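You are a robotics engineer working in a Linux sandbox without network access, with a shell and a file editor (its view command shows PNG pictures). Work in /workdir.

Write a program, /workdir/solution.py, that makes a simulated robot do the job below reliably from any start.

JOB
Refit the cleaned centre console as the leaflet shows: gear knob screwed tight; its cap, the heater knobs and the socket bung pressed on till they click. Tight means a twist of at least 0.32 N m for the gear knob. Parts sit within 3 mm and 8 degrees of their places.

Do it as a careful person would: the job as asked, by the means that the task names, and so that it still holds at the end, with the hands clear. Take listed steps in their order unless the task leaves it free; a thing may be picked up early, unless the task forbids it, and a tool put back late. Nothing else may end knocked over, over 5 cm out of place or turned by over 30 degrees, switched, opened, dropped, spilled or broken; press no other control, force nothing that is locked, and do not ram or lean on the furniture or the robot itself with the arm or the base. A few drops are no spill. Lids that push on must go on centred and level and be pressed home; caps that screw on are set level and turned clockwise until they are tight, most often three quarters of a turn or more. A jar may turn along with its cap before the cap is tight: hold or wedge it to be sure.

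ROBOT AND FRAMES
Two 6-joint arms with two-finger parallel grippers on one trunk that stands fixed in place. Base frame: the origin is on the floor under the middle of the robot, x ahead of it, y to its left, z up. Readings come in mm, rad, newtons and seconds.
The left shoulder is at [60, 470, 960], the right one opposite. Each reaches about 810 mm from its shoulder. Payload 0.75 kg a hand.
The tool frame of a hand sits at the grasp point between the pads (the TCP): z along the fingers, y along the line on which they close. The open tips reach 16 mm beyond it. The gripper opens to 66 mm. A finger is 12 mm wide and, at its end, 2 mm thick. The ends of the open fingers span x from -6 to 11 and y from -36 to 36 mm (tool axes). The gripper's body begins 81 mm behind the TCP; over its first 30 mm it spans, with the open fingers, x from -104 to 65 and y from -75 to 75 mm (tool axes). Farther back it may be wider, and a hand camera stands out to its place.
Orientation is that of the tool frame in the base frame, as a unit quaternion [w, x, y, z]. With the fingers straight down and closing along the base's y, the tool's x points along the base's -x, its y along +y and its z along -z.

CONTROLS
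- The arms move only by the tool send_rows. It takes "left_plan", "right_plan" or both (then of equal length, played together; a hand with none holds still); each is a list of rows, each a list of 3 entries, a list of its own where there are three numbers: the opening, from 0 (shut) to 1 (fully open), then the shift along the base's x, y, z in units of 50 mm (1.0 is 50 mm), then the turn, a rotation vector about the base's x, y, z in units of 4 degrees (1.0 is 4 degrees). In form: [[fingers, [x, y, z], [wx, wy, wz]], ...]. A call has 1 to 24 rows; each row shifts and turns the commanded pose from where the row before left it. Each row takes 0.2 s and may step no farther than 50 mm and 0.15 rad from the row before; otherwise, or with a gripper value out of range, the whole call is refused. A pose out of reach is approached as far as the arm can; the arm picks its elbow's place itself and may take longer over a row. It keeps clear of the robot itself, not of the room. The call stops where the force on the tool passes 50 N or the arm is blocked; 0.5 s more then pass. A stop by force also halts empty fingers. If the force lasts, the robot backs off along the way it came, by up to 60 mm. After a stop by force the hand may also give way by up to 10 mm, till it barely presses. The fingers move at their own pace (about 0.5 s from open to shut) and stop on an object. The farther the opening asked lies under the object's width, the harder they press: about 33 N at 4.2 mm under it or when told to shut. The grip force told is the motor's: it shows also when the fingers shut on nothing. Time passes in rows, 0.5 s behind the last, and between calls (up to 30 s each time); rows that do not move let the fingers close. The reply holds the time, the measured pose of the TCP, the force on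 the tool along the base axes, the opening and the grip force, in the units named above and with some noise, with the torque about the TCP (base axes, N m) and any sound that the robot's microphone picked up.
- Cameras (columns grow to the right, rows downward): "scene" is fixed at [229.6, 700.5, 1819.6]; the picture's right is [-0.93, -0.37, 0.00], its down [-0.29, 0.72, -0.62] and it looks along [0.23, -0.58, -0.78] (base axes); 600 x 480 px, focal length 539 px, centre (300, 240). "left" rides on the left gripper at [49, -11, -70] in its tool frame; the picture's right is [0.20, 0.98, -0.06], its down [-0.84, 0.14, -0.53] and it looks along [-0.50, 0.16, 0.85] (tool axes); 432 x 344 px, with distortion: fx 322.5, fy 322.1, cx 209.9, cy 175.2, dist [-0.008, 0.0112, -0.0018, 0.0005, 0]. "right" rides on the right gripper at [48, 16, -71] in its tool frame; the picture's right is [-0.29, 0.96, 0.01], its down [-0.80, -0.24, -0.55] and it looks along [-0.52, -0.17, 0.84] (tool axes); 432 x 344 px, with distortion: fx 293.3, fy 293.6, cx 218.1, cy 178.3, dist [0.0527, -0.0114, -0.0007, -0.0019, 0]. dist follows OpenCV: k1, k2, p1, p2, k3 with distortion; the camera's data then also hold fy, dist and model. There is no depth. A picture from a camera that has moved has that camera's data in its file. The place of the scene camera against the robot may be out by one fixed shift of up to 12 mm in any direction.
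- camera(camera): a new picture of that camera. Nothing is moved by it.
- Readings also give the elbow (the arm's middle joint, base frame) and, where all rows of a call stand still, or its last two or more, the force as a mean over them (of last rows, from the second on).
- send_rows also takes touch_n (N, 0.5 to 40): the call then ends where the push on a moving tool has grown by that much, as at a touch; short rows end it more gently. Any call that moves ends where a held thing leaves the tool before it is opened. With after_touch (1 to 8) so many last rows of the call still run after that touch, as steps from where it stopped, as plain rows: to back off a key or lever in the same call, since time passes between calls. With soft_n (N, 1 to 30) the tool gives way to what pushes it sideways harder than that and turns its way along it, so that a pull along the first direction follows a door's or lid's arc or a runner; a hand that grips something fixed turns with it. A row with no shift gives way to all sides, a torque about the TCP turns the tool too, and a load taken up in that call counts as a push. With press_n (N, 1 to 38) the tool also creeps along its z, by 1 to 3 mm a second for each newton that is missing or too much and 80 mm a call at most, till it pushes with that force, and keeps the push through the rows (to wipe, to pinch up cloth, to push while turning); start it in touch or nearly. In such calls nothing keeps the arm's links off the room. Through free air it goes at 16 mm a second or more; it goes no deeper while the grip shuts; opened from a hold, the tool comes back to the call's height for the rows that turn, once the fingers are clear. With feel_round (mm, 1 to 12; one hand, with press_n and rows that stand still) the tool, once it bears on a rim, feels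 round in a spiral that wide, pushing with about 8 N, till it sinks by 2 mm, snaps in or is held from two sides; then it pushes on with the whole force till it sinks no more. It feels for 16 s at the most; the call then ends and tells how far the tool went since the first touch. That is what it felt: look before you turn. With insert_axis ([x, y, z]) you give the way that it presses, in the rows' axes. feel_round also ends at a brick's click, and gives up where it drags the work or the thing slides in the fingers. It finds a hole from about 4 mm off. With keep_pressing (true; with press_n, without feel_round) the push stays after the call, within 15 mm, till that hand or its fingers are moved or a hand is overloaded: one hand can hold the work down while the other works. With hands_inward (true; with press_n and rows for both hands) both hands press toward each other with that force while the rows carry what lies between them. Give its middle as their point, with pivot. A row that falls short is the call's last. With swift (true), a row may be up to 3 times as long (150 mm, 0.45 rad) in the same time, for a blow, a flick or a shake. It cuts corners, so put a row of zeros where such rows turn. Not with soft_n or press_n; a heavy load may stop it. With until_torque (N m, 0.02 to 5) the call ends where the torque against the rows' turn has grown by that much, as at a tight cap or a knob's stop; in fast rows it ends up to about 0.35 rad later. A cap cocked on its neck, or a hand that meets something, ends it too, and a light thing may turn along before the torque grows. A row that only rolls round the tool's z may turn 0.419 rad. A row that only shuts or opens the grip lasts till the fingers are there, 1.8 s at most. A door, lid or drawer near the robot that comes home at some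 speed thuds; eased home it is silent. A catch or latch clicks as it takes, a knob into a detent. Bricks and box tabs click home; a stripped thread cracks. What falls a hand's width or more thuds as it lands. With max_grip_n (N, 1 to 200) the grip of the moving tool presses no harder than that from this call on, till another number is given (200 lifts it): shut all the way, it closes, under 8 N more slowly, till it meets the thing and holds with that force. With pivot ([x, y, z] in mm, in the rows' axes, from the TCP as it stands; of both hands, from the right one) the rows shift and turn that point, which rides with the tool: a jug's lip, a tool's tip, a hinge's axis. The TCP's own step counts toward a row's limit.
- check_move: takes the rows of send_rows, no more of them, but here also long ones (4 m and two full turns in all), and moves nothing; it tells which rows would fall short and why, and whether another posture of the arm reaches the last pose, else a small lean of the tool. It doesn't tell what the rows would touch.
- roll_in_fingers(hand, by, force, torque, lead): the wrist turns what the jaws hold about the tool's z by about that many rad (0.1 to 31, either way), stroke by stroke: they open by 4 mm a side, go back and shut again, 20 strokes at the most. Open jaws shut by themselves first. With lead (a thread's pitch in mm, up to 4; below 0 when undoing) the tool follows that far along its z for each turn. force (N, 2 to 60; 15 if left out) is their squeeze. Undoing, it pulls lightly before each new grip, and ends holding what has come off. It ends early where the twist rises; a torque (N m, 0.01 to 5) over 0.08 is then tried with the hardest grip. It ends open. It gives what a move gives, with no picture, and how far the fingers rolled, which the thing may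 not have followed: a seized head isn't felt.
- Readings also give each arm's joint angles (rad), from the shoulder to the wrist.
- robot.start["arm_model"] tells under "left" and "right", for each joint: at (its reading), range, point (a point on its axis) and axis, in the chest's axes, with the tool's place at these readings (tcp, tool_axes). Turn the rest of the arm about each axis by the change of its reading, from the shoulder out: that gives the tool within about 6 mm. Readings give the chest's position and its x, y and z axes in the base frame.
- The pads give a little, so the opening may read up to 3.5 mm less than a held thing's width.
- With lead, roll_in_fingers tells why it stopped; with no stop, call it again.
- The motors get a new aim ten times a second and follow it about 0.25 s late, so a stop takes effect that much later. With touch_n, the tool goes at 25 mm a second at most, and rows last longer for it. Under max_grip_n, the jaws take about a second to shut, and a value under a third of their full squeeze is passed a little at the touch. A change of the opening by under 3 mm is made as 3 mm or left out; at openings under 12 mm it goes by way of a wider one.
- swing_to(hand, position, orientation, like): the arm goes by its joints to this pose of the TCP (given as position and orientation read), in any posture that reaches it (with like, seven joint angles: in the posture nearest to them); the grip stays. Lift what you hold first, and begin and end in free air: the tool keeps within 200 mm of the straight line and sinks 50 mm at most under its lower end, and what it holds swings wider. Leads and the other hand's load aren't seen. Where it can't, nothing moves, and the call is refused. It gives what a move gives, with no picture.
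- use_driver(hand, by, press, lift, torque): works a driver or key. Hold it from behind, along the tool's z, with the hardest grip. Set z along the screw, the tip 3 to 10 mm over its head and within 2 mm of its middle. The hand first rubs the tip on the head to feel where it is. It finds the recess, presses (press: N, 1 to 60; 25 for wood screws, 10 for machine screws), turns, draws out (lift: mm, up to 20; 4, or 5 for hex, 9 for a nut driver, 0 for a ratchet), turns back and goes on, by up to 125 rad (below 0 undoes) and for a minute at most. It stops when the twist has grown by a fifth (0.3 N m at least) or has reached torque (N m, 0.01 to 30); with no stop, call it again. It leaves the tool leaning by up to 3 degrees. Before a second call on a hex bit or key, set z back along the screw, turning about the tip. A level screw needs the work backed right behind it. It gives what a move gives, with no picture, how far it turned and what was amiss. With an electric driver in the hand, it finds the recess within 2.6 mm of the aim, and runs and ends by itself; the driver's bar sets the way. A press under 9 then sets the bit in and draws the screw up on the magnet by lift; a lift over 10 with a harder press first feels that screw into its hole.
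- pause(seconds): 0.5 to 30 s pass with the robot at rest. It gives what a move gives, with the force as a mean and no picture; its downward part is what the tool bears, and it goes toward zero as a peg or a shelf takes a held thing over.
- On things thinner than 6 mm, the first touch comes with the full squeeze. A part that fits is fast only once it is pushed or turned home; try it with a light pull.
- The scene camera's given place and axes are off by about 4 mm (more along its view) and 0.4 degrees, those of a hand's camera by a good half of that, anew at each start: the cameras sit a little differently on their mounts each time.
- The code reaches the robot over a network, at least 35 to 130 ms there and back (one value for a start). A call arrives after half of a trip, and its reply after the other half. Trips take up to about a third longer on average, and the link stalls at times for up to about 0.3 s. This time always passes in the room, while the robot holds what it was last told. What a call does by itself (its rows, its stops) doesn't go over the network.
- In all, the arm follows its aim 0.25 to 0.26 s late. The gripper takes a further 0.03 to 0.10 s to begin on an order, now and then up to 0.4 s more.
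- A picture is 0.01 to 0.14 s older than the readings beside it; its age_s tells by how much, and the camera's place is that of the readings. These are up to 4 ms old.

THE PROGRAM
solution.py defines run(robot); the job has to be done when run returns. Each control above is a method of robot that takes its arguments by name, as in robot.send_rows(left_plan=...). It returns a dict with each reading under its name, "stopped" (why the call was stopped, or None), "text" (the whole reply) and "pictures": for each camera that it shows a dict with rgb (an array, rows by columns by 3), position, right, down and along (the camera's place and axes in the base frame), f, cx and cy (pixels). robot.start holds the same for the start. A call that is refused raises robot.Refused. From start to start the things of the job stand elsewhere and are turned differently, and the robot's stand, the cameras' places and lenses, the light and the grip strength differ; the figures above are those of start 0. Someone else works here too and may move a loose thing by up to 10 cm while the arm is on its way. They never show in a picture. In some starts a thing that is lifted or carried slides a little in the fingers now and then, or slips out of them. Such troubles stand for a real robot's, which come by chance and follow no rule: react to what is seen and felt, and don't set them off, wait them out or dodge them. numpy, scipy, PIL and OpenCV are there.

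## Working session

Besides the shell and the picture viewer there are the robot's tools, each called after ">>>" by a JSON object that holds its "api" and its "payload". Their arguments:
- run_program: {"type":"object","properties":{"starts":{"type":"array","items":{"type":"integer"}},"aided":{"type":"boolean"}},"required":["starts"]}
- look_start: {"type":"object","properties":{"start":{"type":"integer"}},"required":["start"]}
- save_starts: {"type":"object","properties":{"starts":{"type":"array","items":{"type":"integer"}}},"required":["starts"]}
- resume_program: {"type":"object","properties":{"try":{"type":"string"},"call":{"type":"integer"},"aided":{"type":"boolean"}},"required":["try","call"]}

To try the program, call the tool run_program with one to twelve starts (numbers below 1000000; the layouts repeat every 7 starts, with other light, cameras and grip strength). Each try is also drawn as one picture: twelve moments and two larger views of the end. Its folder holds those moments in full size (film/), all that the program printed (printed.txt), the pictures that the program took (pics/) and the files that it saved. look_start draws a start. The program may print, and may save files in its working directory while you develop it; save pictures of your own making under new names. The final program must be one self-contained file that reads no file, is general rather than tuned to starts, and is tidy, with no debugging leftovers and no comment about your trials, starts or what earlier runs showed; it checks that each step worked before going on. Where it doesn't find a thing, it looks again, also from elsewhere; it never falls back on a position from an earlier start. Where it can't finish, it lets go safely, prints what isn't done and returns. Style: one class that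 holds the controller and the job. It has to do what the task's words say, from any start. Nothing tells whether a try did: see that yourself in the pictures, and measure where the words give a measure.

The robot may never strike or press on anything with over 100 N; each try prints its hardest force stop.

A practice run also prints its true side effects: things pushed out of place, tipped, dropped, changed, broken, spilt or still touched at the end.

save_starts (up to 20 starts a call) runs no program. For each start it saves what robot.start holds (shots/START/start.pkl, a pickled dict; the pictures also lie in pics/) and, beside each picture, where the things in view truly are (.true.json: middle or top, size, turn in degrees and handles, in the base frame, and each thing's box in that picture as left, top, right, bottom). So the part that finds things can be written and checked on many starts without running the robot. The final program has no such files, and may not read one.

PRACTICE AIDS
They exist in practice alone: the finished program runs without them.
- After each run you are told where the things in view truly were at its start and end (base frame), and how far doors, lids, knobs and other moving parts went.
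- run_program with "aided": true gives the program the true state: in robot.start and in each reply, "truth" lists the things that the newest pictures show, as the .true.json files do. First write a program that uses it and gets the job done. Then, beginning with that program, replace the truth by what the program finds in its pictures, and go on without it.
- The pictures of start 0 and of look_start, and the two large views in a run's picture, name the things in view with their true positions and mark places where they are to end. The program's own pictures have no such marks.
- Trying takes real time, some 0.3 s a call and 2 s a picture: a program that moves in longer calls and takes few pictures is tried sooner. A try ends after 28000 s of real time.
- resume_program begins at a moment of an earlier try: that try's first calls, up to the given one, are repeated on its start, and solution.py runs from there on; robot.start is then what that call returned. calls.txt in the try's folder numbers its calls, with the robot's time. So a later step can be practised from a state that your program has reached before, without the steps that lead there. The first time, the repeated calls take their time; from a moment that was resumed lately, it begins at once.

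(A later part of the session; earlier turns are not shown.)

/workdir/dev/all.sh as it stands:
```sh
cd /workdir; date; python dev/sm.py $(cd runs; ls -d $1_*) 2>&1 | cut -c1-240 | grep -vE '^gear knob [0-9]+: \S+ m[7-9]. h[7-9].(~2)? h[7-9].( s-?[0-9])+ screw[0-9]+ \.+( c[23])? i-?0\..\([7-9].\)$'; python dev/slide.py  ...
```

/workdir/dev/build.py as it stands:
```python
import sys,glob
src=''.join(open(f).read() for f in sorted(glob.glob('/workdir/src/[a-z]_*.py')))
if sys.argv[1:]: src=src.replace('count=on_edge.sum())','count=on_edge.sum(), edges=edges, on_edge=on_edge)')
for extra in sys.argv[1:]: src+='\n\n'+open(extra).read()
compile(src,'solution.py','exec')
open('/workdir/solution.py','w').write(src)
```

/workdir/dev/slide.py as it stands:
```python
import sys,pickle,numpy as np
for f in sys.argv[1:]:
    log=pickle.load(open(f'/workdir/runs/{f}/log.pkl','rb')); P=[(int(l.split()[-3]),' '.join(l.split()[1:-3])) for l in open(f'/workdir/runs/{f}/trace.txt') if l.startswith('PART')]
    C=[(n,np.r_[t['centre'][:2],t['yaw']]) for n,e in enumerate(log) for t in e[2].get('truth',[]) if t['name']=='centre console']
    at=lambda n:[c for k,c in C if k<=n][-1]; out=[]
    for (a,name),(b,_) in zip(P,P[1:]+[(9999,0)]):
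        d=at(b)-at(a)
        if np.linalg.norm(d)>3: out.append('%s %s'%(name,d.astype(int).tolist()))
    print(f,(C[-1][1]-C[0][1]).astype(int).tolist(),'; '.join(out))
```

>>> {"api": "run_program", "payload": {"starts": [162,164,167,172,173,174,175,176,177,178,179,180], "aided": true}}

```text
start 162: the program ran to its end; ended at 1369 s after 1095 calls; force stops 0; side effects: none; picture: runs/052_start162/film.png
truly, at the start (base frame, mm): centre console middle [504.0, -127.0, 789.0], turned -76.0 degrees; red switch middle [351.0, 226.0, 743.0], turned -100.0 degrees; blue switch middle [277.0, 12.0, 743.0], turned -88.0 degrees; yellow switch middle [360.0, 342.0, 743.0], turned -91.0 degrees; orange switch middle [253.0, 59.0, 743.0], turned -126.0 degrees; green switch middle [316.0, 84.0, 743.0], turned -124.0 degrees; white switch middle [307.0, 281.0, 743.0], turned -97.0 degrees; cup liner middle [373.0, -375.0, 754.0], turned -84.0 degrees; cup liner middle [423.0, -473.0, 754.0], turned -51.0 degrees; coin holder middle [608.0, -531.0, 744.0], turned -64.0 degrees; gear gaiter middle [548.0, -406.0, 757.0], turned -70.0 degrees; gaiter collar middle [599.0, 325.0, 735.0], turned -51.0 degrees; gear knob middle [723.0, -258.0, 753.0], turned -103.0 degrees; knob cap middle [722.0, -393.0, 738.0], turned -93.0 degrees; heater knob middle [429.0, 133.0, 740.0], turned -87.0 degrees; heater knob middle [446.0, 207.0, 740.0], turned -114.0 degrees
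truly, at the end (base frame, mm): centre console middle [505.0, -129.0, 789.0], turned -76.0 degrees; red switch middle [440.0, -31.0, 774.0], turned -76.0 degrees; blue switch middle [480.0, -21.0, 774.0], turned -76.0 degrees; yellow switch middle [520.0, -12.0, 774.0], turned -76.0 degrees; orange switch middle [475.0, -178.0, 774.0], turned -76.0 degrees; green switch middle [515.0, -169.0, 774.0], turned -77.0 degrees; white switch middle [555.0, -159.0, 774.0], turned -76.0 degrees; cup liner middle [566.0, -220.0, 763.0], turned -84.0 degrees; cup liner middle [493.0, -237.0, 763.0], turned -21.0 degrees; coin holder middle [546.0, -290.0, 773.0], turned -76.0 degrees; gear gaiter middle [498.0, -95.0, 795.0], turned -76.0 degrees; gaiter collar middle [497.0, -95.0, 827.0], turned -1.0 degrees; gear knob middle [497.0, -95.0, 854.0], turned 41.0 degrees; knob cap middle [497.0, -95.0, 879.0], turned -63.0 degrees; heater knob middle [514.0, 44.0, 785.0], turned -110.0 degrees; heater knob middle [419.0, 21.0, 785.0], turned -129.0 degrees
real 1611s

start 164: the program ran to its end; ended at 1848 s after 1358 calls; force stops 0; side effects: none; picture: runs/052_start164/film.png
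truly, at the start (base frame, mm): centre console middle [522.0, -181.0, 791.0], turned -97.0 degrees; red switch middle [495.0, 214.0, 748.0], turned -105.0 degrees; blue switch middle [420.0, 96.0, 748.0], turned -105.0 degrees; green switch middle [418.0, 150.0, 748.0], turned -90.0 degrees; orange switch middle [513.0, 101.0, 748.0], turned -92.0 degrees; yellow switch middle [481.0, 318.0, 748.0], turned -94.0 degrees; white switch middle [617.0, 313.0, 748.0], turned -129.0 degrees; cup liner middle [369.0, -329.0, 758.0], turned -71.0 degrees; cup liner middle [361.0, -418.0, 758.0], turned -81.0 degrees; coin holder middle [512.0, -556.0, 749.0], turned -101.0 degrees; gear gaiter middle [470.0, -457.0, 761.0], turned -87.0 degrees; gaiter collar middle [740.0, 256.0, 740.0], turned -99.0 degrees; gear knob middle [625.0, -442.0, 757.0], turned -112.0 degrees; knob cap middle [726.0, -423.0, 742.0], turned -79.0 degrees; heater knob middle [550.0, 194.0, 745.0], turned -93.0 degrees; heater knob middle [550.0, 248.0, 745.0], turned -77.0 degrees
truly, at the end (base frame, mm): centre console middle [508.0, -181.0, 791.0], turned -100.0 degrees; red switch middle [487.0, -70.0, 777.0], turned -100.0 degrees; blue switch middle [526.0, -76.0, 777.0], turned -100.0 degrees; green switch middle [565.0, -83.0, 777.0], turned -100.0 degrees; orange switch middle [463.0, -214.0, 777.0], turned -100.0 degrees; yellow switch middle [502.0, -220.0, 777.0], turned -100.0 degrees; white switch middle [541.0, -227.0, 777.0], turned -100.0 degrees; cup liner middle [457.0, -274.0, 767.0], turned -73.0 degrees; cup liner middle [527.0, -285.0, 767.0], turned -68.0 degrees; coin holder middle [482.0, -339.0, 776.0], turned -100.0 degrees; gear gaiter middle [514.0, -148.0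, 798.0], turned -100.0 degrees; gaiter collar middle [514.0, -149.0, 828.0], turned -103.0 degrees; gear knob middle [514.0, -149.0, 855.0], turned 153.0 degrees; knob cap middle [514.0, -149.0, 878.0], turned -37.0 degrees; heater knob middle [488.0, -16.0, 788.0], turned -156.0 degrees; heater knob middle [581.0, -32.0, 788.0], turned -154.0 degrees
real 2016s

start 167: the program ran to its end; ended at 1510 s after 1165 calls; force stops 0; side effects: none; picture: runs/052_start167/film.png
truly, at the start (base frame, mm): centre console middle [533.0, -30.0, 785.0], turned -69.0 degrees; red switch middle [468.0, 206.0, 742.0], turned -73.0 degrees; blue switch middle [380.0, 196.0, 742.0], turned -72.0 degrees; green switch middle [403.0, 279.0, 742.0], turned -90.0 degrees; orange switch middle [320.0, 217.0, 742.0], turned -73.0 degrees; white switch middle [280.0, 336.0, 742.0], turned -113.0 degrees; yellow switch middle [332.0, 343.0, 742.0], turned -44.0 degrees; cup liner middle [410.0, -238.0, 753.0], turned -56.0 degrees; cup liner middle [479.0, -333.0, 753.0], turned -49.0 degrees; coin holder middle [572.0, -411.0, 743.0], turned -46.0 degrees; gear gaiter middle [572.0, -288.0, 755.0], turned -58.0 degrees; gaiter collar middle [668.0, 382.0, 735.0], turned -70.0 degrees; gear knob middle [675.0, -252.0, 752.0], turned -99.0 degrees; knob cap middle [744.0, -391.0, 737.0], turned -107.0 degrees; heater knob middle [523.0, 309.0, 740.0], turned -83.0 degrees; heater knob middle [570.0, 346.0, 740.0], turned -102.0 degrees
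truly, at the end (base frame, mm): centre console middle [537.0, -28.0, 785.0], turned -68.0 degrees; red switch middle [461.0, 54.0, 771.0], turned -68.0 degrees; blue switch middle [497.0, 68.0, 771.0], turned -68.0 degrees; green switch middle [533.0, 83.0, 771.0], turned -68.0 degrees; orange switch middle [516.0, -79.0, 771.0], turned -68.0 degrees; white switch middle [552.0, -64.0, 771.0], turned -68.0 degrees; yellow switch middle [588.0, -49.0, 771.0], turned -68.0 degrees; cup liner middle [541.0, -133.0, 762.0], turned -56.0 degrees; cup liner middle [606.0, -106.0, 763.0], turned -110.0 degrees; coin holder middle [598.0, -175.0, 770.0], turned -68.0 degrees; gear gaiter middle [525.0, 2.0, 792.0], turned -68.0 degrees; gaiter collar middle [525.0, 2.0, 822.0], turned -84.0 degrees; gear knob middle [524.0, 2.0, 848.0], turned 55.0 degrees; knob cap middle [524.0, 2.0, 871.0], turned -62.0 degrees; heater knob middle [434.0, 99.0, 782.0], turned -94.0 degrees; heater knob middle [520.0, 134.0, 782.0], turned -116.0 degrees
real 1870s

start 172: the program ran to its end; ended at 1578 s after 1237 calls; force stops 0; side effects: none; picture: runs/052_start172/film.png
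truly, at the start (base frame, mm): centre console middle [521.0, -13.0, 800.0], turned -101.0 degrees; red switch middle [483.0, 301.0, 755.0], turned -80.0 degrees; blue switch middle [365.0, 231.0, 755.0], turned -118.0 degrees; green switch middle [384.0, 312.0, 755.0], turned -123.0 degrees; orange switch middle [415.0, 217.0, 755.0], turned -96.0 degrees; white switch middle [503.0, 344.0, 755.0], turned -81.0 degrees; yellow switch middle [414.0, 414.0, 755.0], turned -79.0 degrees; cup liner middle [493.0, -314.0, 766.0], turned -74.0 degrees; cup liner middle [506.0, -438.0, 766.0], turned -46.0 degrees; coin holder middle [619.0, -435.0, 756.0], turned -90.0 degrees; gear gaiter middle [587.0, -311.0, 769.0], turned -81.0 degrees; gaiter collar middle [647.0, 392.0, 747.0], turned -94.0 degrees; gear knob middle [686.0, -283.0, 765.0], turned -115.0 degrees; knob cap middle [675.0, -363.0, 750.0], turned -101.0 degrees; heater knob middle [678.0, 161.0, 752.0], turned -48.0 degrees; heater knob middle [586.0, 262.0, 752.0], turned -66.0 degrees
truly, at the end (base frame, mm): centre console middle [530.0, -12.0, 800.0], turned -104.0 degrees; red switch middle [517.0, 102.0, 785.0], turned -104.0 degrees; blue switch middle [556.0, 93.0, 785.0], turned -104.0 degrees; green switch middle [596.0, 83.0, 785.0], turned -104.0 degrees; orange switch middle [481.0, -43.0, 785.0], turned -104.0 degrees; white switch middle [521.0, -52.0, 785.0], turned -104.0 degrees; yellow switch middle [560.0, -62.0, 785.0], turned -104.0 degrees; cup liner middle [542.0, -120.0, 774.0], turned -62.0 degrees; cup liner middle [470.0, -102.0, 775.0], turned -19.0 degrees; coin holder middle [492.0, -172.0, 784.0], turned -104.0 degrees; gear gaiter middle [538.0, 21.0, 806.0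], turned -104.0 degrees; gaiter collar middle [539.0, 20.0, 837.0], turned -86.0 degrees; gear knob middle [538.0, 21.0, 864.0], turned 72.0 degrees; knob cap middle [538.0, 21.0, 889.0], turned -104.0 degrees; heater knob middle [616.0, 134.0, 796.0], turned -95.0 degrees; heater knob middle [522.0, 157.0, 796.0], turned -83.0 degrees
real 1897s

start 173: the program ran to its end; ended at 1421 s after 1139 calls; force stops 0; side effects: none; picture: runs/052_start173/film.png
truly, at the start (base frame, mm): centre console middle [497.0, -20.0, 805.0], turned -91.0 degrees; red switch middle [423.0, 317.0, 761.0], turned -93.0 degrees; blue switch middle [360.0, 195.0, 761.0], turned -85.0 degrees; green switch middle [377.0, 373.0, 761.0], turned -73.0 degrees; orange switch middle [449.0, 256.0, 761.0], turned -83.0 degrees; white switch middle [461.0, 412.0, 761.0], turned -102.0 degrees; yellow switch middle [384.0, 453.0, 761.0], turned -110.0 degrees; cup liner middle [435.0, -297.0, 771.0], turned -97.0 degrees; cup liner middle [437.0, -403.0, 771.0], turned -79.0 degrees; coin holder middle [589.0, -416.0, 762.0], turned -103.0 degrees; gear gaiter middle [558.0, -323.0, 774.0], turned -76.0 degrees; gaiter collar middle [618.0, 451.0, 753.0], turned -57.0 degrees; gear knob middle [665.0, -291.0, 770.0], turned -88.0 degrees; knob cap middle [733.0, -366.0, 755.0], turned -99.0 degrees; heater knob middle [541.0, 326.0, 758.0], turned -88.0 degrees; heater knob middle [541.0, 407.0, 758.0], turned -66.0 degrees
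truly, at the end (base frame, mm): centre console middle [499.0, -22.0, 805.0], turned -91.0 degrees; red switch middle [461.0, 88.0, 791.0], turned -91.0 degrees; blue switch middle [502.0, 87.0, 791.0], turned -91.0 degrees; green switch middle [542.0, 86.0, 791.0], turned -91.0 degrees; orange switch middle [457.0, -62.0, 791.0], turned -91.0 degrees; white switch middle [498.0, -63.0, 791.0], turned -91.0 degrees; yellow switch middle [539.0, -64.0, 791.0], turned -91.0 degrees; cup liner middle [460.0, -123.0, 780.0], turned -82.0 degrees; cup liner middle [533.0, -126.0, 780.0], turned -50.0 degrees; coin holder middle [496.0, -187.0, 790.0], turned -91.0 degrees; gear gaiter middle [500.0, 12.0, 812.0], turned -91.0 degrees; gaiter collar middle [500.0, 12.0, 843.0], turned -126.0 degrees; gear knob middle [500.0, 12.0, 870.0], turned -103.0 degrees; knob cap middle [500.0, 12.0, 895.0], turned -52.0 degrees; heater knob middle [551.0, 140.0, 802.0], turned -105.0 degrees; heater knob middle [454.0, 142.0, 802.0], turned -97.0 degrees
real 1693s

start 174: the program ran to its end; ended at 1468 s after 1184 calls; force stops 0; side effects: none; picture: runs/052_start174/film.png
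truly, at the start (base frame, mm): centre console middle [533.0, -30.0, 785.0], turned -69.0 degrees; red switch middle [468.0, 206.0, 742.0], turned -73.0 degrees; blue switch middle [380.0, 196.0, 742.0], turned -72.0 degrees; green switch middle [403.0, 279.0, 742.0], turned -90.0 degrees; orange switch middle [320.0, 217.0, 742.0], turned -73.0 degrees; white switch middle [280.0, 336.0, 742.0], turned -113.0 degrees; yellow switch middle [332.0, 343.0, 742.0], turned -44.0 degrees; cup liner middle [410.0, -238.0, 753.0], turned -56.0 degrees; cup liner middle [479.0, -333.0, 753.0], turned -49.0 degrees; coin holder middle [572.0, -411.0, 743.0], turned -46.0 degrees; gear gaiter middle [572.0, -288.0, 755.0], turned -58.0 degrees; gaiter collar middle [668.0, 382.0, 735.0], turned -70.0 degrees; gear knob middle [675.0, -252.0, 752.0], turned -99.0 degrees; knob cap middle [744.0, -391.0, 737.0], turned -107.0 degrees; heater knob middle [523.0, 309.0, 740.0], turned -83.0 degrees; heater knob middle [570.0, 346.0, 740.0], turned -102.0 degrees
truly, at the end (base frame, mm): centre console middle [549.0, -22.0, 785.0], turned -70.0 degrees; red switch middle [476.0, 63.0, 771.0], turned -70.0 degrees; blue switch middle [513.0, 77.0, 771.0], turned -70.0 degrees; green switch middle [549.0, 90.0, 771.0], turned -70.0 degrees; orange switch middle [526.0, -72.0, 771.0], turned -70.0 degrees; white switch middle [563.0, -58.0, 771.0], turned -70.0 degrees; yellow switch middle [599.0, -45.0, 771.0], turned -70.0 degrees; cup liner middle [549.0, -126.0, 762.0], turned -57.0 degrees; cup liner middle [616.0, -101.0, 762.0], turned -111.0 degrees; coin holder middle [604.0, -170.0, 770.0], turned -70.0 degrees; gear gaiter middle [537.0, 10.0, 792.0], turned -70.0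 degrees; gaiter collar middle [537.0, 9.0, 822.0], turned -71.0 degrees; gear knob middle [537.0, 9.0, 848.0], turned 73.0 degrees; knob cap middle [537.0, 9.0, 871.0], turned -63.0 degrees; heater knob middle [538.0, 142.0, 782.0], turned -99.0 degrees; heater knob middle [451.0, 109.0, 782.0], turned -117.0 degrees
real 1770s

start 175: the program ran to its end; ended at 1557 s after 1290 calls; force stops 0; side effects: none; picture: runs/052_start175/film.png
truly, at the start (base frame, mm): centre console middle [547.0, -70.0, 805.0], turned -80.0 degrees; red switch middle [545.0, 271.0, 755.0], turned -105.0 degrees; blue switch middle [446.0, 196.0, 755.0], turned -82.0 degrees; yellow switch middle [451.0, 373.0, 755.0], turned -102.0 degrees; orange switch middle [515.0, 212.0, 755.0], turned -132.0 degrees; green switch middle [519.0, 332.0, 755.0], turned -91.0 degrees; white switch middle [487.0, 259.0, 755.0], turned -85.0 degrees; cup liner middle [488.0, -359.0, 767.0], turned -78.0 degrees; cup liner middle [411.0, -478.0, 767.0], turned -82.0 degrees; coin holder middle [538.0, -497.0, 757.0], turned -74.0 degrees; gear gaiter middle [605.0, -371.0, 771.0], turned -100.0 degrees; gaiter collar middle [746.0, 319.0, 747.0], turned -89.0 degrees; gear knob middle [731.0, -341.0, 766.0], turned -93.0 degrees; knob cap middle [705.0, -502.0, 749.0], turned -100.0 degrees; heater knob middle [642.0, 216.0, 752.0], turned -97.0 degrees; heater knob middle [620.0, 314.0, 752.0], turned -83.0 degrees
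truly, at the end (base frame, mm): centre console middle [548.0, -70.0, 805.0], turned -80.0 degrees; red switch middle [483.0, 41.0, 789.0], turned -80.0 degrees; blue switch middle [527.0, 49.0, 789.0], turned -80.0 degrees; yellow switch middle [571.0, 57.0, 789.0], turned -80.0 degrees; orange switch middle [511.0, -122.0, 789.0], turned -80.0 degrees; green switch middle [555.0, -114.0, 789.0], turned -80.0 degrees; white switch middle [599.0, -106.0, 789.0], turned -80.0 degrees; cup liner middle [526.0, -188.0, 777.0], turned -63.0 degrees; cup liner middle [607.0, -174.0, 777.0], turned 9.0 degrees; coin holder middle [579.0, -249.0, 788.0], turned -80.0 degrees; gear gaiter middle [542.0, -32.0, 813.0], turned -80.0 degrees; gaiter collar middle [541.0, -33.0, 847.0], turned -118.0 degrees; gear knob middle [541.0, -32.0, 877.0], turned 176.0 degrees; knob cap middle [541.0, -32.0, 904.0], turned -39.0 degrees; heater knob middle [570.0, 118.0, 801.0], turned -111.0 degrees; heater knob middle [464.0, 100.0, 801.0], turned -113.0 degrees
real 1853s

start 176: the program ran to its end; ended at 1457 s after 1101 calls; force stops 0; side effects: none; picture: runs/052_start176/film.png
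truly, at the start (base frame, mm): centre console middle [504.0, -127.0, 789.0], turned -76.0 degrees; red switch middle [351.0, 226.0, 743.0], turned -100.0 degrees; blue switch middle [277.0, 12.0, 743.0], turned -88.0 degrees; yellow switch middle [360.0, 342.0, 743.0], turned -91.0 degrees; orange switch middle [253.0, 59.0, 743.0], turned -126.0 degrees; green switch middle [316.0, 84.0, 743.0], turned -124.0 degrees; white switch middle [307.0, 281.0, 743.0], turned -97.0 degrees; cup liner middle [373.0, -375.0, 754.0], turned -84.0 degrees; cup liner middle [423.0, -473.0, 754.0], turned -51.0 degrees; coin holder middle [608.0, -531.0, 744.0], turned -64.0 degrees; gear gaiter middle [548.0, -406.0, 757.0], turned -70.0 degrees; gaiter collar middle [599.0, 325.0, 735.0], turned -51.0 degrees; gear knob middle [723.0, -258.0, 753.0], turned -103.0 degrees; knob cap middle [722.0, -393.0, 738.0], turned -93.0 degrees; heater knob middle [429.0, 133.0, 740.0], turned -87.0 degrees; heater knob middle [446.0, 207.0, 740.0], turned -114.0 degrees
truly, at the end (base frame, mm): centre console middle [507.0, -127.0, 789.0], turned -77.0 degrees; red switch middle [443.0, -29.0, 774.0], turned -77.0 degrees; blue switch middle [484.0, -20.0, 774.0], turned -77.0 degrees; yellow switch middle [523.0, -11.0, 774.0], turned -77.0 degrees; orange switch middle [477.0, -176.0, 774.0], turned -77.0 degrees; green switch middle [517.0, -167.0, 774.0], turned -77.0 degrees; white switch middle [557.0, -158.0, 774.0], turned -77.0 degrees; cup liner middle [493.0, -236.0, 763.0], turned -70.0 degrees; cup liner middle [566.0, -220.0, 763.0], turned -22.0 degrees; coin holder middle [545.0, -290.0, 773.0], turned -77.0 degrees; gear gaiter middle [500.0, -94.0, 795.0], turned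 -77.0 degrees; gaiter collar middle [500.0, -94.0, 827.0], turned -3.0 degrees; gear knob middle [500.0, -94.0, 854.0], turned 47.0 degrees; knob cap middle [500.0, -94.0, 879.0], turned -63.0 degrees; heater knob middle [519.0, 45.0, 785.0], turned -117.0 degrees; heater knob middle [423.0, 23.0, 785.0], turned -130.0 degrees
real 1792s

start 177: the program ran to its end; ended at 1419 s after 1142 calls; force stops 0; side effects: none; picture: runs/052_start177/film.png
truly, at the start (base frame, mm): centre console middle [584.0, -61.0, 803.0], turned -88.0 degrees; red switch middle [415.0, 225.0, 755.0], turned -100.0 degrees; blue switch middle [364.0, 31.0, 755.0], turned -50.0 degrees; orange switch middle [317.0, 90.0, 755.0], turned -109.0 degrees; yellow switch middle [420.0, 319.0, 755.0], turned -87.0 degrees; green switch middle [309.0, 242.0, 755.0], turned -79.0 degrees; cup liner middle [477.0, -387.0, 766.0], turned -85.0 degrees; cup liner middle [543.0, -533.0, 766.0], turned -80.0 degrees; coin holder middle [662.0, -495.0, 756.0], turned -74.0 degrees; gear gaiter middle [602.0, -405.0, 769.0], turned -73.0 degrees; gaiter collar middle [681.0, 296.0, 746.0], turned -103.0 degrees; gear knob middle [743.0, -304.0, 765.0], turned -68.0 degrees; knob cap middle [673.0, -346.0, 749.0], turned -90.0 degrees; heater knob middle [557.0, 239.0, 751.0], turned -44.0 degrees; heater knob middle [475.0, 240.0, 751.0], turned -80.0 degrees; socket bung middle [698.0, 205.0, 757.0], turned -58.0 degrees
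truly, at the end (base frame, mm): centre console middle [585.0, -62.0, 803.0], turned -88.0 degrees; blue switch middle [581.0, 56.0, 787.0], turned -88.0 degrees; white switch middle [625.0, 58.0, 787.0], turned -88.0 degrees; orange switch middle [543.0, -108.0, 787.0], turned -88.0 degrees; yellow switch middle [587.0, -106.0, 787.0], turned -88.0 degrees; green switch middle [631.0, -105.0, 787.0], turned -88.0 degrees; cup liner middle [549.0, -174.0, 776.0], turned -70.0 degrees; cup liner middle [629.0, -171.0, 776.0], turned 25.0 degrees; coin holder middle [591.0, -242.0, 786.0], turned -89.0 degrees; gear gaiter middle [584.0, -25.0, 811.0], turned -88.0 degrees; gaiter collar middle [584.0, -25.0, 844.0], turned -90.0 degrees; gear knob middle [584.0, -25.0, 874.0], turned -171.0 degrees; knob cap middle [584.0, -25.0, 901.0], turned -105.0 degrees; heater knob middle [632.0, 117.0, 799.0], turned 10.0 degrees; socket bung middle [579.0, 115.0, 788.0], turned -103.0 degrees
real 1722s

start 178: the program ran to its end; ended at 1895 s after 1387 calls; force stops 0; side effects: none; picture: runs/052_start178/film.png
truly, at the start (base frame, mm): centre console middle [522.0, -181.0, 791.0], turned -97.0 degrees; red switch middle [495.0, 214.0, 748.0], turned -105.0 degrees; blue switch middle [420.0, 96.0, 748.0], turned -105.0 degrees; green switch middle [418.0, 150.0, 748.0], turned -90.0 degrees; orange switch middle [513.0, 100.0, 748.0], turned -92.0 degrees; yellow switch middle [481.0, 318.0, 748.0], turned -94.0 degrees; white switch middle [617.0, 313.0, 748.0], turned -129.0 degrees; cup liner middle [369.0, -329.0, 758.0], turned -71.0 degrees; cup liner middle [361.0, -419.0, 758.0], turned -81.0 degrees; coin holder middle [512.0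, -556.0, 749.0], turned -101.0 degrees; gear gaiter middle [470.0, -457.0, 761.0], turned -87.0 degrees; gaiter collar middle [740.0, 256.0, 740.0], turned -99.0 degrees; gear knob middle [625.0, -442.0, 757.0], turned -112.0 degrees; knob cap middle [726.0, -423.0, 742.0], turned -79.0 degrees; heater knob middle [550.0, 194.0, 745.0], turned -93.0 degrees; heater knob middle [550.0, 248.0, 745.0], turned -77.0 degrees
truly, at the end (base frame, mm): centre console middle [517.0, -182.0, 791.0], turned -98.0 degrees; red switch middle [492.0, -72.0, 777.0], turned -98.0 degrees; blue switch middle [531.0, -77.0, 777.0], turned -98.0 degrees; green switch middle [571.0, -83.0, 777.0], turned -98.0 degrees; orange switch middle [472.0, -216.0, 777.0], turned -98.0 degrees; yellow switch middle [511.0, -222.0, 777.0], turned -98.0 degrees; white switch middle [550.0, -227.0, 777.0], turned -98.0 degrees; cup liner middle [468.0, -276.0, 767.0], turned -72.0 degrees; cup liner middle [539.0, -285.0, 767.0], turned -67.0 degrees; coin holder middle [495.0, -342.0, 776.0], turned -98.0 degrees; gear gaiter middle [521.0, -149.0, 798.0], turned -98.0 degrees; gaiter collar middle [521.0, -149.0, 828.0], turned -95.0 degrees; gear knob middle [522.0, -149.0, 855.0], turned 153.0 degrees; knob cap middle [522.0, -149.0, 878.0], turned -50.0 degrees; heater knob middle [586.0, -31.0, 788.0], turned -170.0 degrees; heater knob middle [492.0, -18.0, 788.0], turned -168.0 degrees
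real 2023s

start 179: the program ran to its end; ended at 1748 s after 1365 calls; force stops 1, the hardest at 50 N; side effects: none; picture: runs/052_start179/film.png
truly, at the start (base frame, mm): centre console middle [521.0, -13.0, 800.0], turned -101.0 degrees; red switch middle [483.0, 301.0, 755.0], turned -80.0 degrees; blue switch middle [365.0, 231.0, 755.0], turned -118.0 degrees; green switch middle [384.0, 312.0, 755.0], turned -123.0 degrees; orange switch middle [415.0, 217.0, 755.0], turned -96.0 degrees; white switch middle [503.0, 344.0, 755.0], turned -81.0 degrees; yellow switch middle [414.0, 414.0, 755.0], turned -79.0 degrees; cup liner middle [493.0, -314.0, 766.0], turned -74.0 degrees; cup liner middle [506.0, -438.0, 766.0], turned -46.0 degrees; coin holder middle [619.0, -435.0, 756.0], turned -90.0 degrees; gear gaiter middle [587.0, -311.0, 769.0], turned -81.0 degrees; gaiter collar middle [647.0, 392.0, 747.0], turned -94.0 degrees; gear knob middle [686.0, -283.0, 765.0], turned -115.0 degrees; knob cap middle [675.0, -363.0, 750.0], turned -101.0 degrees; heater knob middle [678.0, 161.0, 752.0], turned -48.0 degrees; heater knob middle [586.0, 262.0, 752.0], turned -66.0 degrees
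truly, at the end (base frame, mm): centre console middle [520.0, -13.0, 800.0], turned -100.0 degrees; red switch middle [499.0, 101.0, 785.0], turned -100.0 degrees; blue switch middle [539.0, 93.0, 785.0], turned -100.0 degrees; green switch middle [579.0, 86.0, 785.0], turned -100.0 degrees; orange switch middle [472.0, -46.0, 785.0], turned -100.0 degrees; white switch middle [512.0, -53.0, 785.0], turned -100.0 degrees; yellow switch middle [552.0, -60.0, 785.0], turned -100.0 degrees; cup liner middle [538.0, -119.0, 775.0], turned -58.0 degrees; cup liner middle [465.0, -107.0, 775.0], turned -16.0 degrees; coin holder middle [491.0, -174.0, 784.0], turned -100.0 degrees; gear gaiter middle [526.0, 21.0, 806.0], turned -100.0 degrees; gaiter collar middle [526.0, 20.0, 837.0], turned -81.0 degrees; gear knob middle [526.0, 20.0, 864.0], turned 74.0 degrees; knob cap middle [526.0, 20.0, 889.0], turned -115.0 degrees; heater knob middle [597.0, 138.0, 796.0], turned -86.0 degrees; heater knob middle [502.0, 156.0, 796.0], turned -82.0 degrees
real 2149s

start 180: the program ran to its end; ended at 1373 s after 1099 calls; force stops 0; side effects: none; picture: runs/052_start180/film.png
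truly, at the start (base frame, mm): centre console middle [497.0, -20.0, 805.0], turned -91.0 degrees; red switch middle [423.0, 317.0, 761.0], turned -93.0 degrees; blue switch middle [360.0, 195.0, 761.0], turned -85.0 degrees; green switch middle [377.0, 373.0, 761.0], turned -73.0 degrees; orange switch middle [449.0, 256.0, 761.0], turned -83.0 degrees; white switch middle [461.0, 412.0, 761.0], turned -102.0 degrees; yellow switch middle [384.0, 453.0, 761.0], turned -110.0 degrees; cup liner middle [435.0, -297.0, 771.0], turned -97.0 degrees; cup liner middle [437.0, -403.0, 771.0], turned -79.0 degrees; coin holder middle [589.0, -416.0, 762.0], turned -103.0 degrees; gear gaiter middle [558.0, -323.0, 774.0], turned -76.0 degrees; gaiter collar middle [618.0, 451.0, 753.0], turned -57.0 degrees; gear knob middle [665.0, -291.0, 770.0], turned -88.0 degrees; knob cap middle [733.0, -366.0, 755.0], turned -99.0 degrees; heater knob middle [541.0, 326.0, 758.0], turned -88.0 degrees; heater knob middle [541.0, 407.0, 758.0], turned -66.0 degrees
truly, at the end (base frame, mm): centre console middle [494.0, -21.0, 805.0], turned -91.0 degrees; red switch middle [456.0, 88.0, 791.0], turned -91.0 degrees; blue switch middle [497.0, 87.0, 791.0], turned -91.0 degrees; green switch middle [537.0, 86.0, 791.0], turned -91.0 degrees; orange switch middle [453.0, -61.0, 791.0], turned -91.0 degrees; white switch middle [494.0, -61.0, 791.0], turned -91.0 degrees; yellow switch middle [534.0, -62.0, 791.0], turned -91.0 degrees; cup liner middle [455.0, -122.0, 780.0], turned -81.0 degrees; cup liner middle [529.0, -123.0, 780.0], turned -50.0 degrees; coin holder middle [492.0, -185.0, 790.0], turned -91.0 degrees; gear gaiter middle [495.0, 13.0, 812.0], turned -91.0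 degrees; gaiter collar middle [495.0, 13.0, 843.0], turned -149.0 degrees; gear knob middle [495.0, 13.0, 870.0], turned -103.0 degrees; knob cap middle [495.0, 13.0, 894.0], turned -52.0 degrees; heater knob middle [546.0, 141.0, 802.0], turned -104.0 degrees; heater knob middle [449.0, 143.0, 802.0], turned -96.0 degrees
real 1602s
```

```bash
cd /workdir && bash dev/all.sh 052 2>&1 | head -150
```

```text
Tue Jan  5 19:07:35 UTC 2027
== 052_start162
heater knob 408: L12/1.4 m15!410 SEARCH410 L12/1.3 m95 h91 h91 s1 snap P24 i0.2(96)
cup liner 548: R0/1.3 m93 h93 h64 s38 h65 s33 P38 i0.2(91)
collar 690: L40/5.3 m88 h75 h81 s24 s9 h86 s0 i0.6(78)
gear knob 747: R40/3.4 m88 h70 h73 s-1. screw779 ..................... i0.0(79)
== 052_start164
heater knob 618: L0/0.8(rest) m92 h96 h96 s-0 R32/4.0 m94 h85 h88 c4 s12 s14 h89 c5 s11 s2 snap P22 c2 i0.9(90)
heater knob 718: L20/2.3 m94 h95 h86 s12 h86 s1 snap P24 i0.2(94)
collar 933: L40/5.9(rest) m88 h80~3 h74 s1 R8/2.2 m92 h80 h86 s0 i0.6(71)
gear knob 1006: R8/0.3 m81 h73 h74 s-1. screw1058 .................... i0.0(78)
== 052_start167
yellow switch 183: L0/0.3(rest) m92 h06!194 L0/0.3(rest) m17!200 SEARCH200 L0/1.0(rest) m92 h99 h98~3 s1 R28/2.6 m94 h98 h83 s0 i0.7(99)
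orange switch 345: L0/0.2(rest) m89 h99 h99 s0 R8/1.3 m97 h94 h90~4 s0 i0.4(99)
cup liner 538: R24/3.2 m90 h82 h79 s30 P34 i1.5(84)
gear knob 756: R28/1.6 m90 h83 h91 s4 s-0. screw791 ......................... i-0.1(83)
== 052_start172
blue switch 112: L12/2.0 m81 h98 h91 s14 h92 s0 i0.1(97)
gaiter 682: R36/2.6 m91 h77 h79 s4 s-0 c4 i0.6(86)
collar 729: L24/4.1 m97 h96 h91~4 s22 s0 i-0.6(77)
gear knob 768: R36/2.4 m84 h79 h37~4/t6 s-2. screw805 ................................. c2 i-0.4(82)
== 052_start173
green switch 81: L12/2.3 m82 h99~3 h87 s9 h86 s13 s0 i0.4(98)
yellow switch 207: L0/0.3(rest) m92 h99 h99 s1 R20/1.9 m93 h98 h90~3 c2 s16 h90 s12 s0 i0.7(97)
socket bung 426: L16/1.4 m93 h86~2 h89 s5 snap P27 i-0.1(97)
gear knob 746: R28/1.5 m94 h91 h86 s-2. screw776 .................... i1.0(80)
knob cap 1057: R28/3.8 m98 h88 h81 s5 s2 P34 i2.2(98) s5 snap P31 i1.2(95)
== 052_start174
yellow switch 187: L0/0.3(rest) m97 h98 h98 s1 R28/2.6 m94 h95 h92 s14 s11 h87~3 s11 s-0 c3 i0.3(99)
white switch 272: L0/0.5(rest) m07!276 SEARCH276 L0/0.5(rest) m87 h97 h97~4 s1 R16/1.8 m94 h91 h93 s12 s1 i1.2(100)
gaiter 672: R28/2.0 m72 <682 3 (right): the held thing left the tool; the commanded None> R28/2.0 m71 R28/2.0 m72 h77 h90~6 s-0 i-0.0(84)
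gear knob 755: R28/1.6 m81 h84 h92 s-1. screw792 .............................. c2 i-0.2(78)
knob cap 1142: R32/4.3 m90 h73 h35 s2 snap P31 i1.1(90)
== 052_start175
yellow switch 72: L32/3.2 m98 h97 h97 s16 h91 s13 s1 i0.3(97)
orange switch 342: L4/0.3(rest) m93 h99 h99 s1 R8/1.2 m98 R4/1.5 m98 h99 h97 s0 i0.5(100)
socket bung 443: L40/3.2(rest) m91 h82 h72 s1 L8/0.9 m89 h83 h90 s11 s5 P41 i1.0(96) s5 snap P18 i-0.3(95)
cup liner 681: R0/1.2 m93 h85 h67 s-0 i-0.0(92)
collar 803: L36/4.8 m83 h75 h87 s26 s2 s0 i0.4(65)
gear knob 844: R32/1.9 m87 h76 h70~8 s0. screw881 ............................. i0.1(90)
== 052_start176
red switch 160: L16/2.5 m98 h99 h98 c4 s12 s-0 i0.5(97)
white switch 195: L0/0.5(rest) m91 h99 h100 s0 R8/1.2 m91 h99 h92~3 s12 h89 s12 s0 i0.2(100)
green switch 287: R12/2.2 m87 h95~2 h89 s-0 i-0.1(98)
socket bung 348: L8/1.0 m92 h90 h89 s14 s10 P41 i1.6(95) s6 snap P17 i-0.2(96)
collar 640: L40/5.4 m89 h84 h81 s-0 i0.2(69)
gear knob 683: R40/3.3 m92 h69~8 h77 s-0. h81~5/t5 s-0. screw736 ..................... c2 i-0.0(85)
knob cap 1029: R28/3.5 m95 h77 h82 s2 P40 i1.2(93) s5 snap P28 i0.4(88)
== 052_start177
yellow switch 271: L0/0.3(rest) m97 h97 h97~4 s-0 R20/2.0 m98 h98 h98 s-0 i0.6(99)
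heater knob 434: L24/3.1 m93 h96 h96 s11 h91~4/t5 s1 snap P13 i0.9(96)
gaiter 637: R36/2.6 m23!639 SEARCH639 R36/2.7 m77 h73 h79~6 s-0 i0.0(78)
collar 676: L44/6.0 m81 h81~3 h75/t4 s26 s0 i-0.1(70)
gear knob 715: R36/2.9 m86 h83 h71~4/t4 s-1. screw752 ............................... i-0.1(83)
== 052_start178
white switch 358: L4/0.3(rest) m87 h93 h93 s-0 R4/1.1 m97 h96 h88 s13 s2 P38 i0.4(100)
heater knob 669: L4/0.9(rest) m96 h95 h95 s-1 R32/4.0 m93 h92 h87 s14 s11 h85 s2 snap P28 i0.9(88)
heater knob 776: L20/2.3 m95 h94 h88 c3 s1 snap P28 c4 i0.4(96)
gear knob 1052: R8/0.3 m86 h80 h66 s-1. screw1089 .................... i0.1(82)
== 052_start179
orange switch 338: L32/4.3 m95 h97 h93 s16 s14 h87 s12 s-0 i-0.2(99)
socket bung 396: L50/5.2(rest) m89 h72 h72~7 s-0 L8/1.0 m92 h90 h91 s10 s6 P40 i2.5(94) s6 <504 9 (left): F 50 N (the readings are from after the stop None> P2 i1.7(93) s7 snap P41 i-0.2(95)
heater knob 546: L32/6.0 m82 h85 h90 s2 P41 i1.7(94) s5 snap P26 i0.6(95)
heater knob 617: L4/1.0 m96 h98 h97 s2 P40 i0.9(96) s4 snap P26 i0.1(96)
gear knob 917: R36/2.3 m86 h75 h84 s-1. screw952 .............................. c3 i-0.6(86)
knob cap 1283: R32/4.8 m86 h76 h76 s1 P37 i1.0(91) s5 snap P30 i0.3(94)
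== 052_start180
gear knob 753: R28/1.4 m93 h92 h91 s-2. screw792 ................... i1.1(88)
knob cap 1041: R28/4.0 m98 h72 h79 s2 P35 snap i0.4(96)
052_start164 [-14, 0, -3] gear knob [-16, -2, -3]
052_start172 [9, 1, -3] gaiter [3, 3, 0]; gear knob [3, -1, -2]
052_start173 [2, -2, 0] gear knob [-6, -4, 0]
052_start174 [16, 8, -1] gear knob [6, 8, -2]
052_start177 [1, -1, 0] gear knob [-3, -1, 0]
052_start178 [-5, -1, -1] heater knob [3, -2, -1]; gear knob [-9, -1, 0]
052_start180 [-3, -1, 0] gear knob [-5, -2, 0]
162: 4 0 77 ; 164: 4 0 89 ; 167: 4 0 83 ; 172: 4 0 78 ; 173: 4 0 93 ; 174: 4 0 77 ; 175: 4 0 76 ; 176: 4 0 78 ; 177: 4 0 82 ; 178: 4 0 83 ; 179: 4 0 112 ; 180: 4 0 85 ; 
```

```bash
cd /workdir && python dev/build.py && python dev/sig.py; wc solution.py; awk 'length>120' solution.py | wc -l; grep -n -i -E "truth|open\(|debug|dbg|trace|start ?[0-9]|\.save|imwrite" solution.py | head -20; python -m pyflakes solution.py 2>&1 | head; grep -n -E "^class |^def " solution.py
```

```text
873 calls checked
['Refused', 'as_matrix', 'as_rotvec', 'cache', 'default_rng', 'equations', 'from_matrix', 'from_quat', 'multivariate_normal', 'product', 'send_rows']
  2058  13779 111091 solution.py
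0
52:    sine, cosine = norm(axis), (np.trace(m) - 1) / 2
python3.13: No module named pyflakes
25:def shift(x=0.0, y=0.0, z=0.0):
31:def turn_z(angle):
36:def turn_y(angle):
41:def as_pose(step):
48:def as_step(pose):
58:def inverse(pose):
65:def carry(pose, points):
69:def adjoint(pose):
77:def blend(first, second, share):
82:def apart(first, second, lever):
87:def yaw_of(pose):
91:def upright(pose):
95:def lean_of(pose):
99:def toppled(pose):
103:def nearer_twin(pose, likely):
108:def unit(vectors):
112:def spread(*sigmas):
117:def scatter(pose, covariance, count):
123:def grid(middle, half, pitch):
129:def depth_inside(area, points):
139:def edge_rows(points, tangents, bright=0, weight=1.0):
145:def line(start, end, pitch=2.0, **style):
151:def polygon(corners, pitch, **style):
156:def circle(x, y, z, radius, count=40, **style):
163:def oblong(x, y, z, half_x, half_y, corner=0.0, pitch=2.0, **style):
178:def outward(loop):
182:def slant(loop, eye):
188:def rod_sides(x, y, low, high, radius, eye, **style):
196:def finger_outline(gap):
204:def finger_hulls(gap):
212:def make_solid(half_x, half_y, *profile, count=10):
228:def swept(solid, corners):
233:def pierces(solid, points, directions):
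241:def solid_rings(solid, eye):
262:def solid_sides(solid, eye):
280:def solids_outline(solids, eye):
298:def make_view(picture):
315:def project(view, points):
320:def rays(view, pixels):
325:def sample(image, pixels):
334:def cells(view, pixels):
339:def usable(view, pixels, free=None):
344:def blot(view, mask, points, margin):
353:def edge_pixels(view, pose, edges):
362:def edge_candidates(view, pixels, normals, bright, reach):
382:def fit_edges(view, outline, pose, covariance, reaches=(6, 3, 2), expected=None, free=None):
419:def slope_maps(view, width):
437:def match_edges(view, pixels, normals, edges, width, free=None):
446:def remembered(outline):
452:def sweep(views, outline, rests, places, width):
471:def best_places(views, outline, rests, places, width, count):
482:def search_edges(view, outline, poses, radius, count=3, free=None):
507:def best_fit(view, outline, poses, covariance, radius, count=2, free=None, reaches=(8, 5, 3, 2)):
514:def merged(pose, fits):
525:def settled(view, pose, height):
532:def margins(view, places, masks):
539:def busy(views, places, radius):
549:def tint(colours):
555:def colour_order(colours):
586:def make_kind(name, solids, widths, tips, flats=(), sunk=0.0, entry=None, mouth=0.0, fit="loose", bite=4.0,
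669:def console_outline(eye):
682:def rigid(edges):
686:def doubt_of(kind, covariance):
692:def scaled(outline, scale):
696:def part_outline(kind, scale, seated=False):
735:def arm_frames(hand, angles):
743:def arm_pose(hand, angles):
747:def joint_give(angles, weights):
753:def arm_angles(hand, pose):
766:def true_pose(hand, angles, errors):
771:def leaning_tool(point, heading, lean):
776:def bearing(hand, point):
780:def rows_between(first, second, opening):
788:def gripper_balls(gap):
799:def block(pose, half, top, corner=0.0):
804:def block_distances(blocks, points):
826:def console_pose(estimate):
830:def foreseen(sighting, estimate):
841:def linearised(sighting, estimate):
852:def updated(estimate, doubt, sighting, about):
864:class ConsoleFitter:
2057:def run(robot):
```

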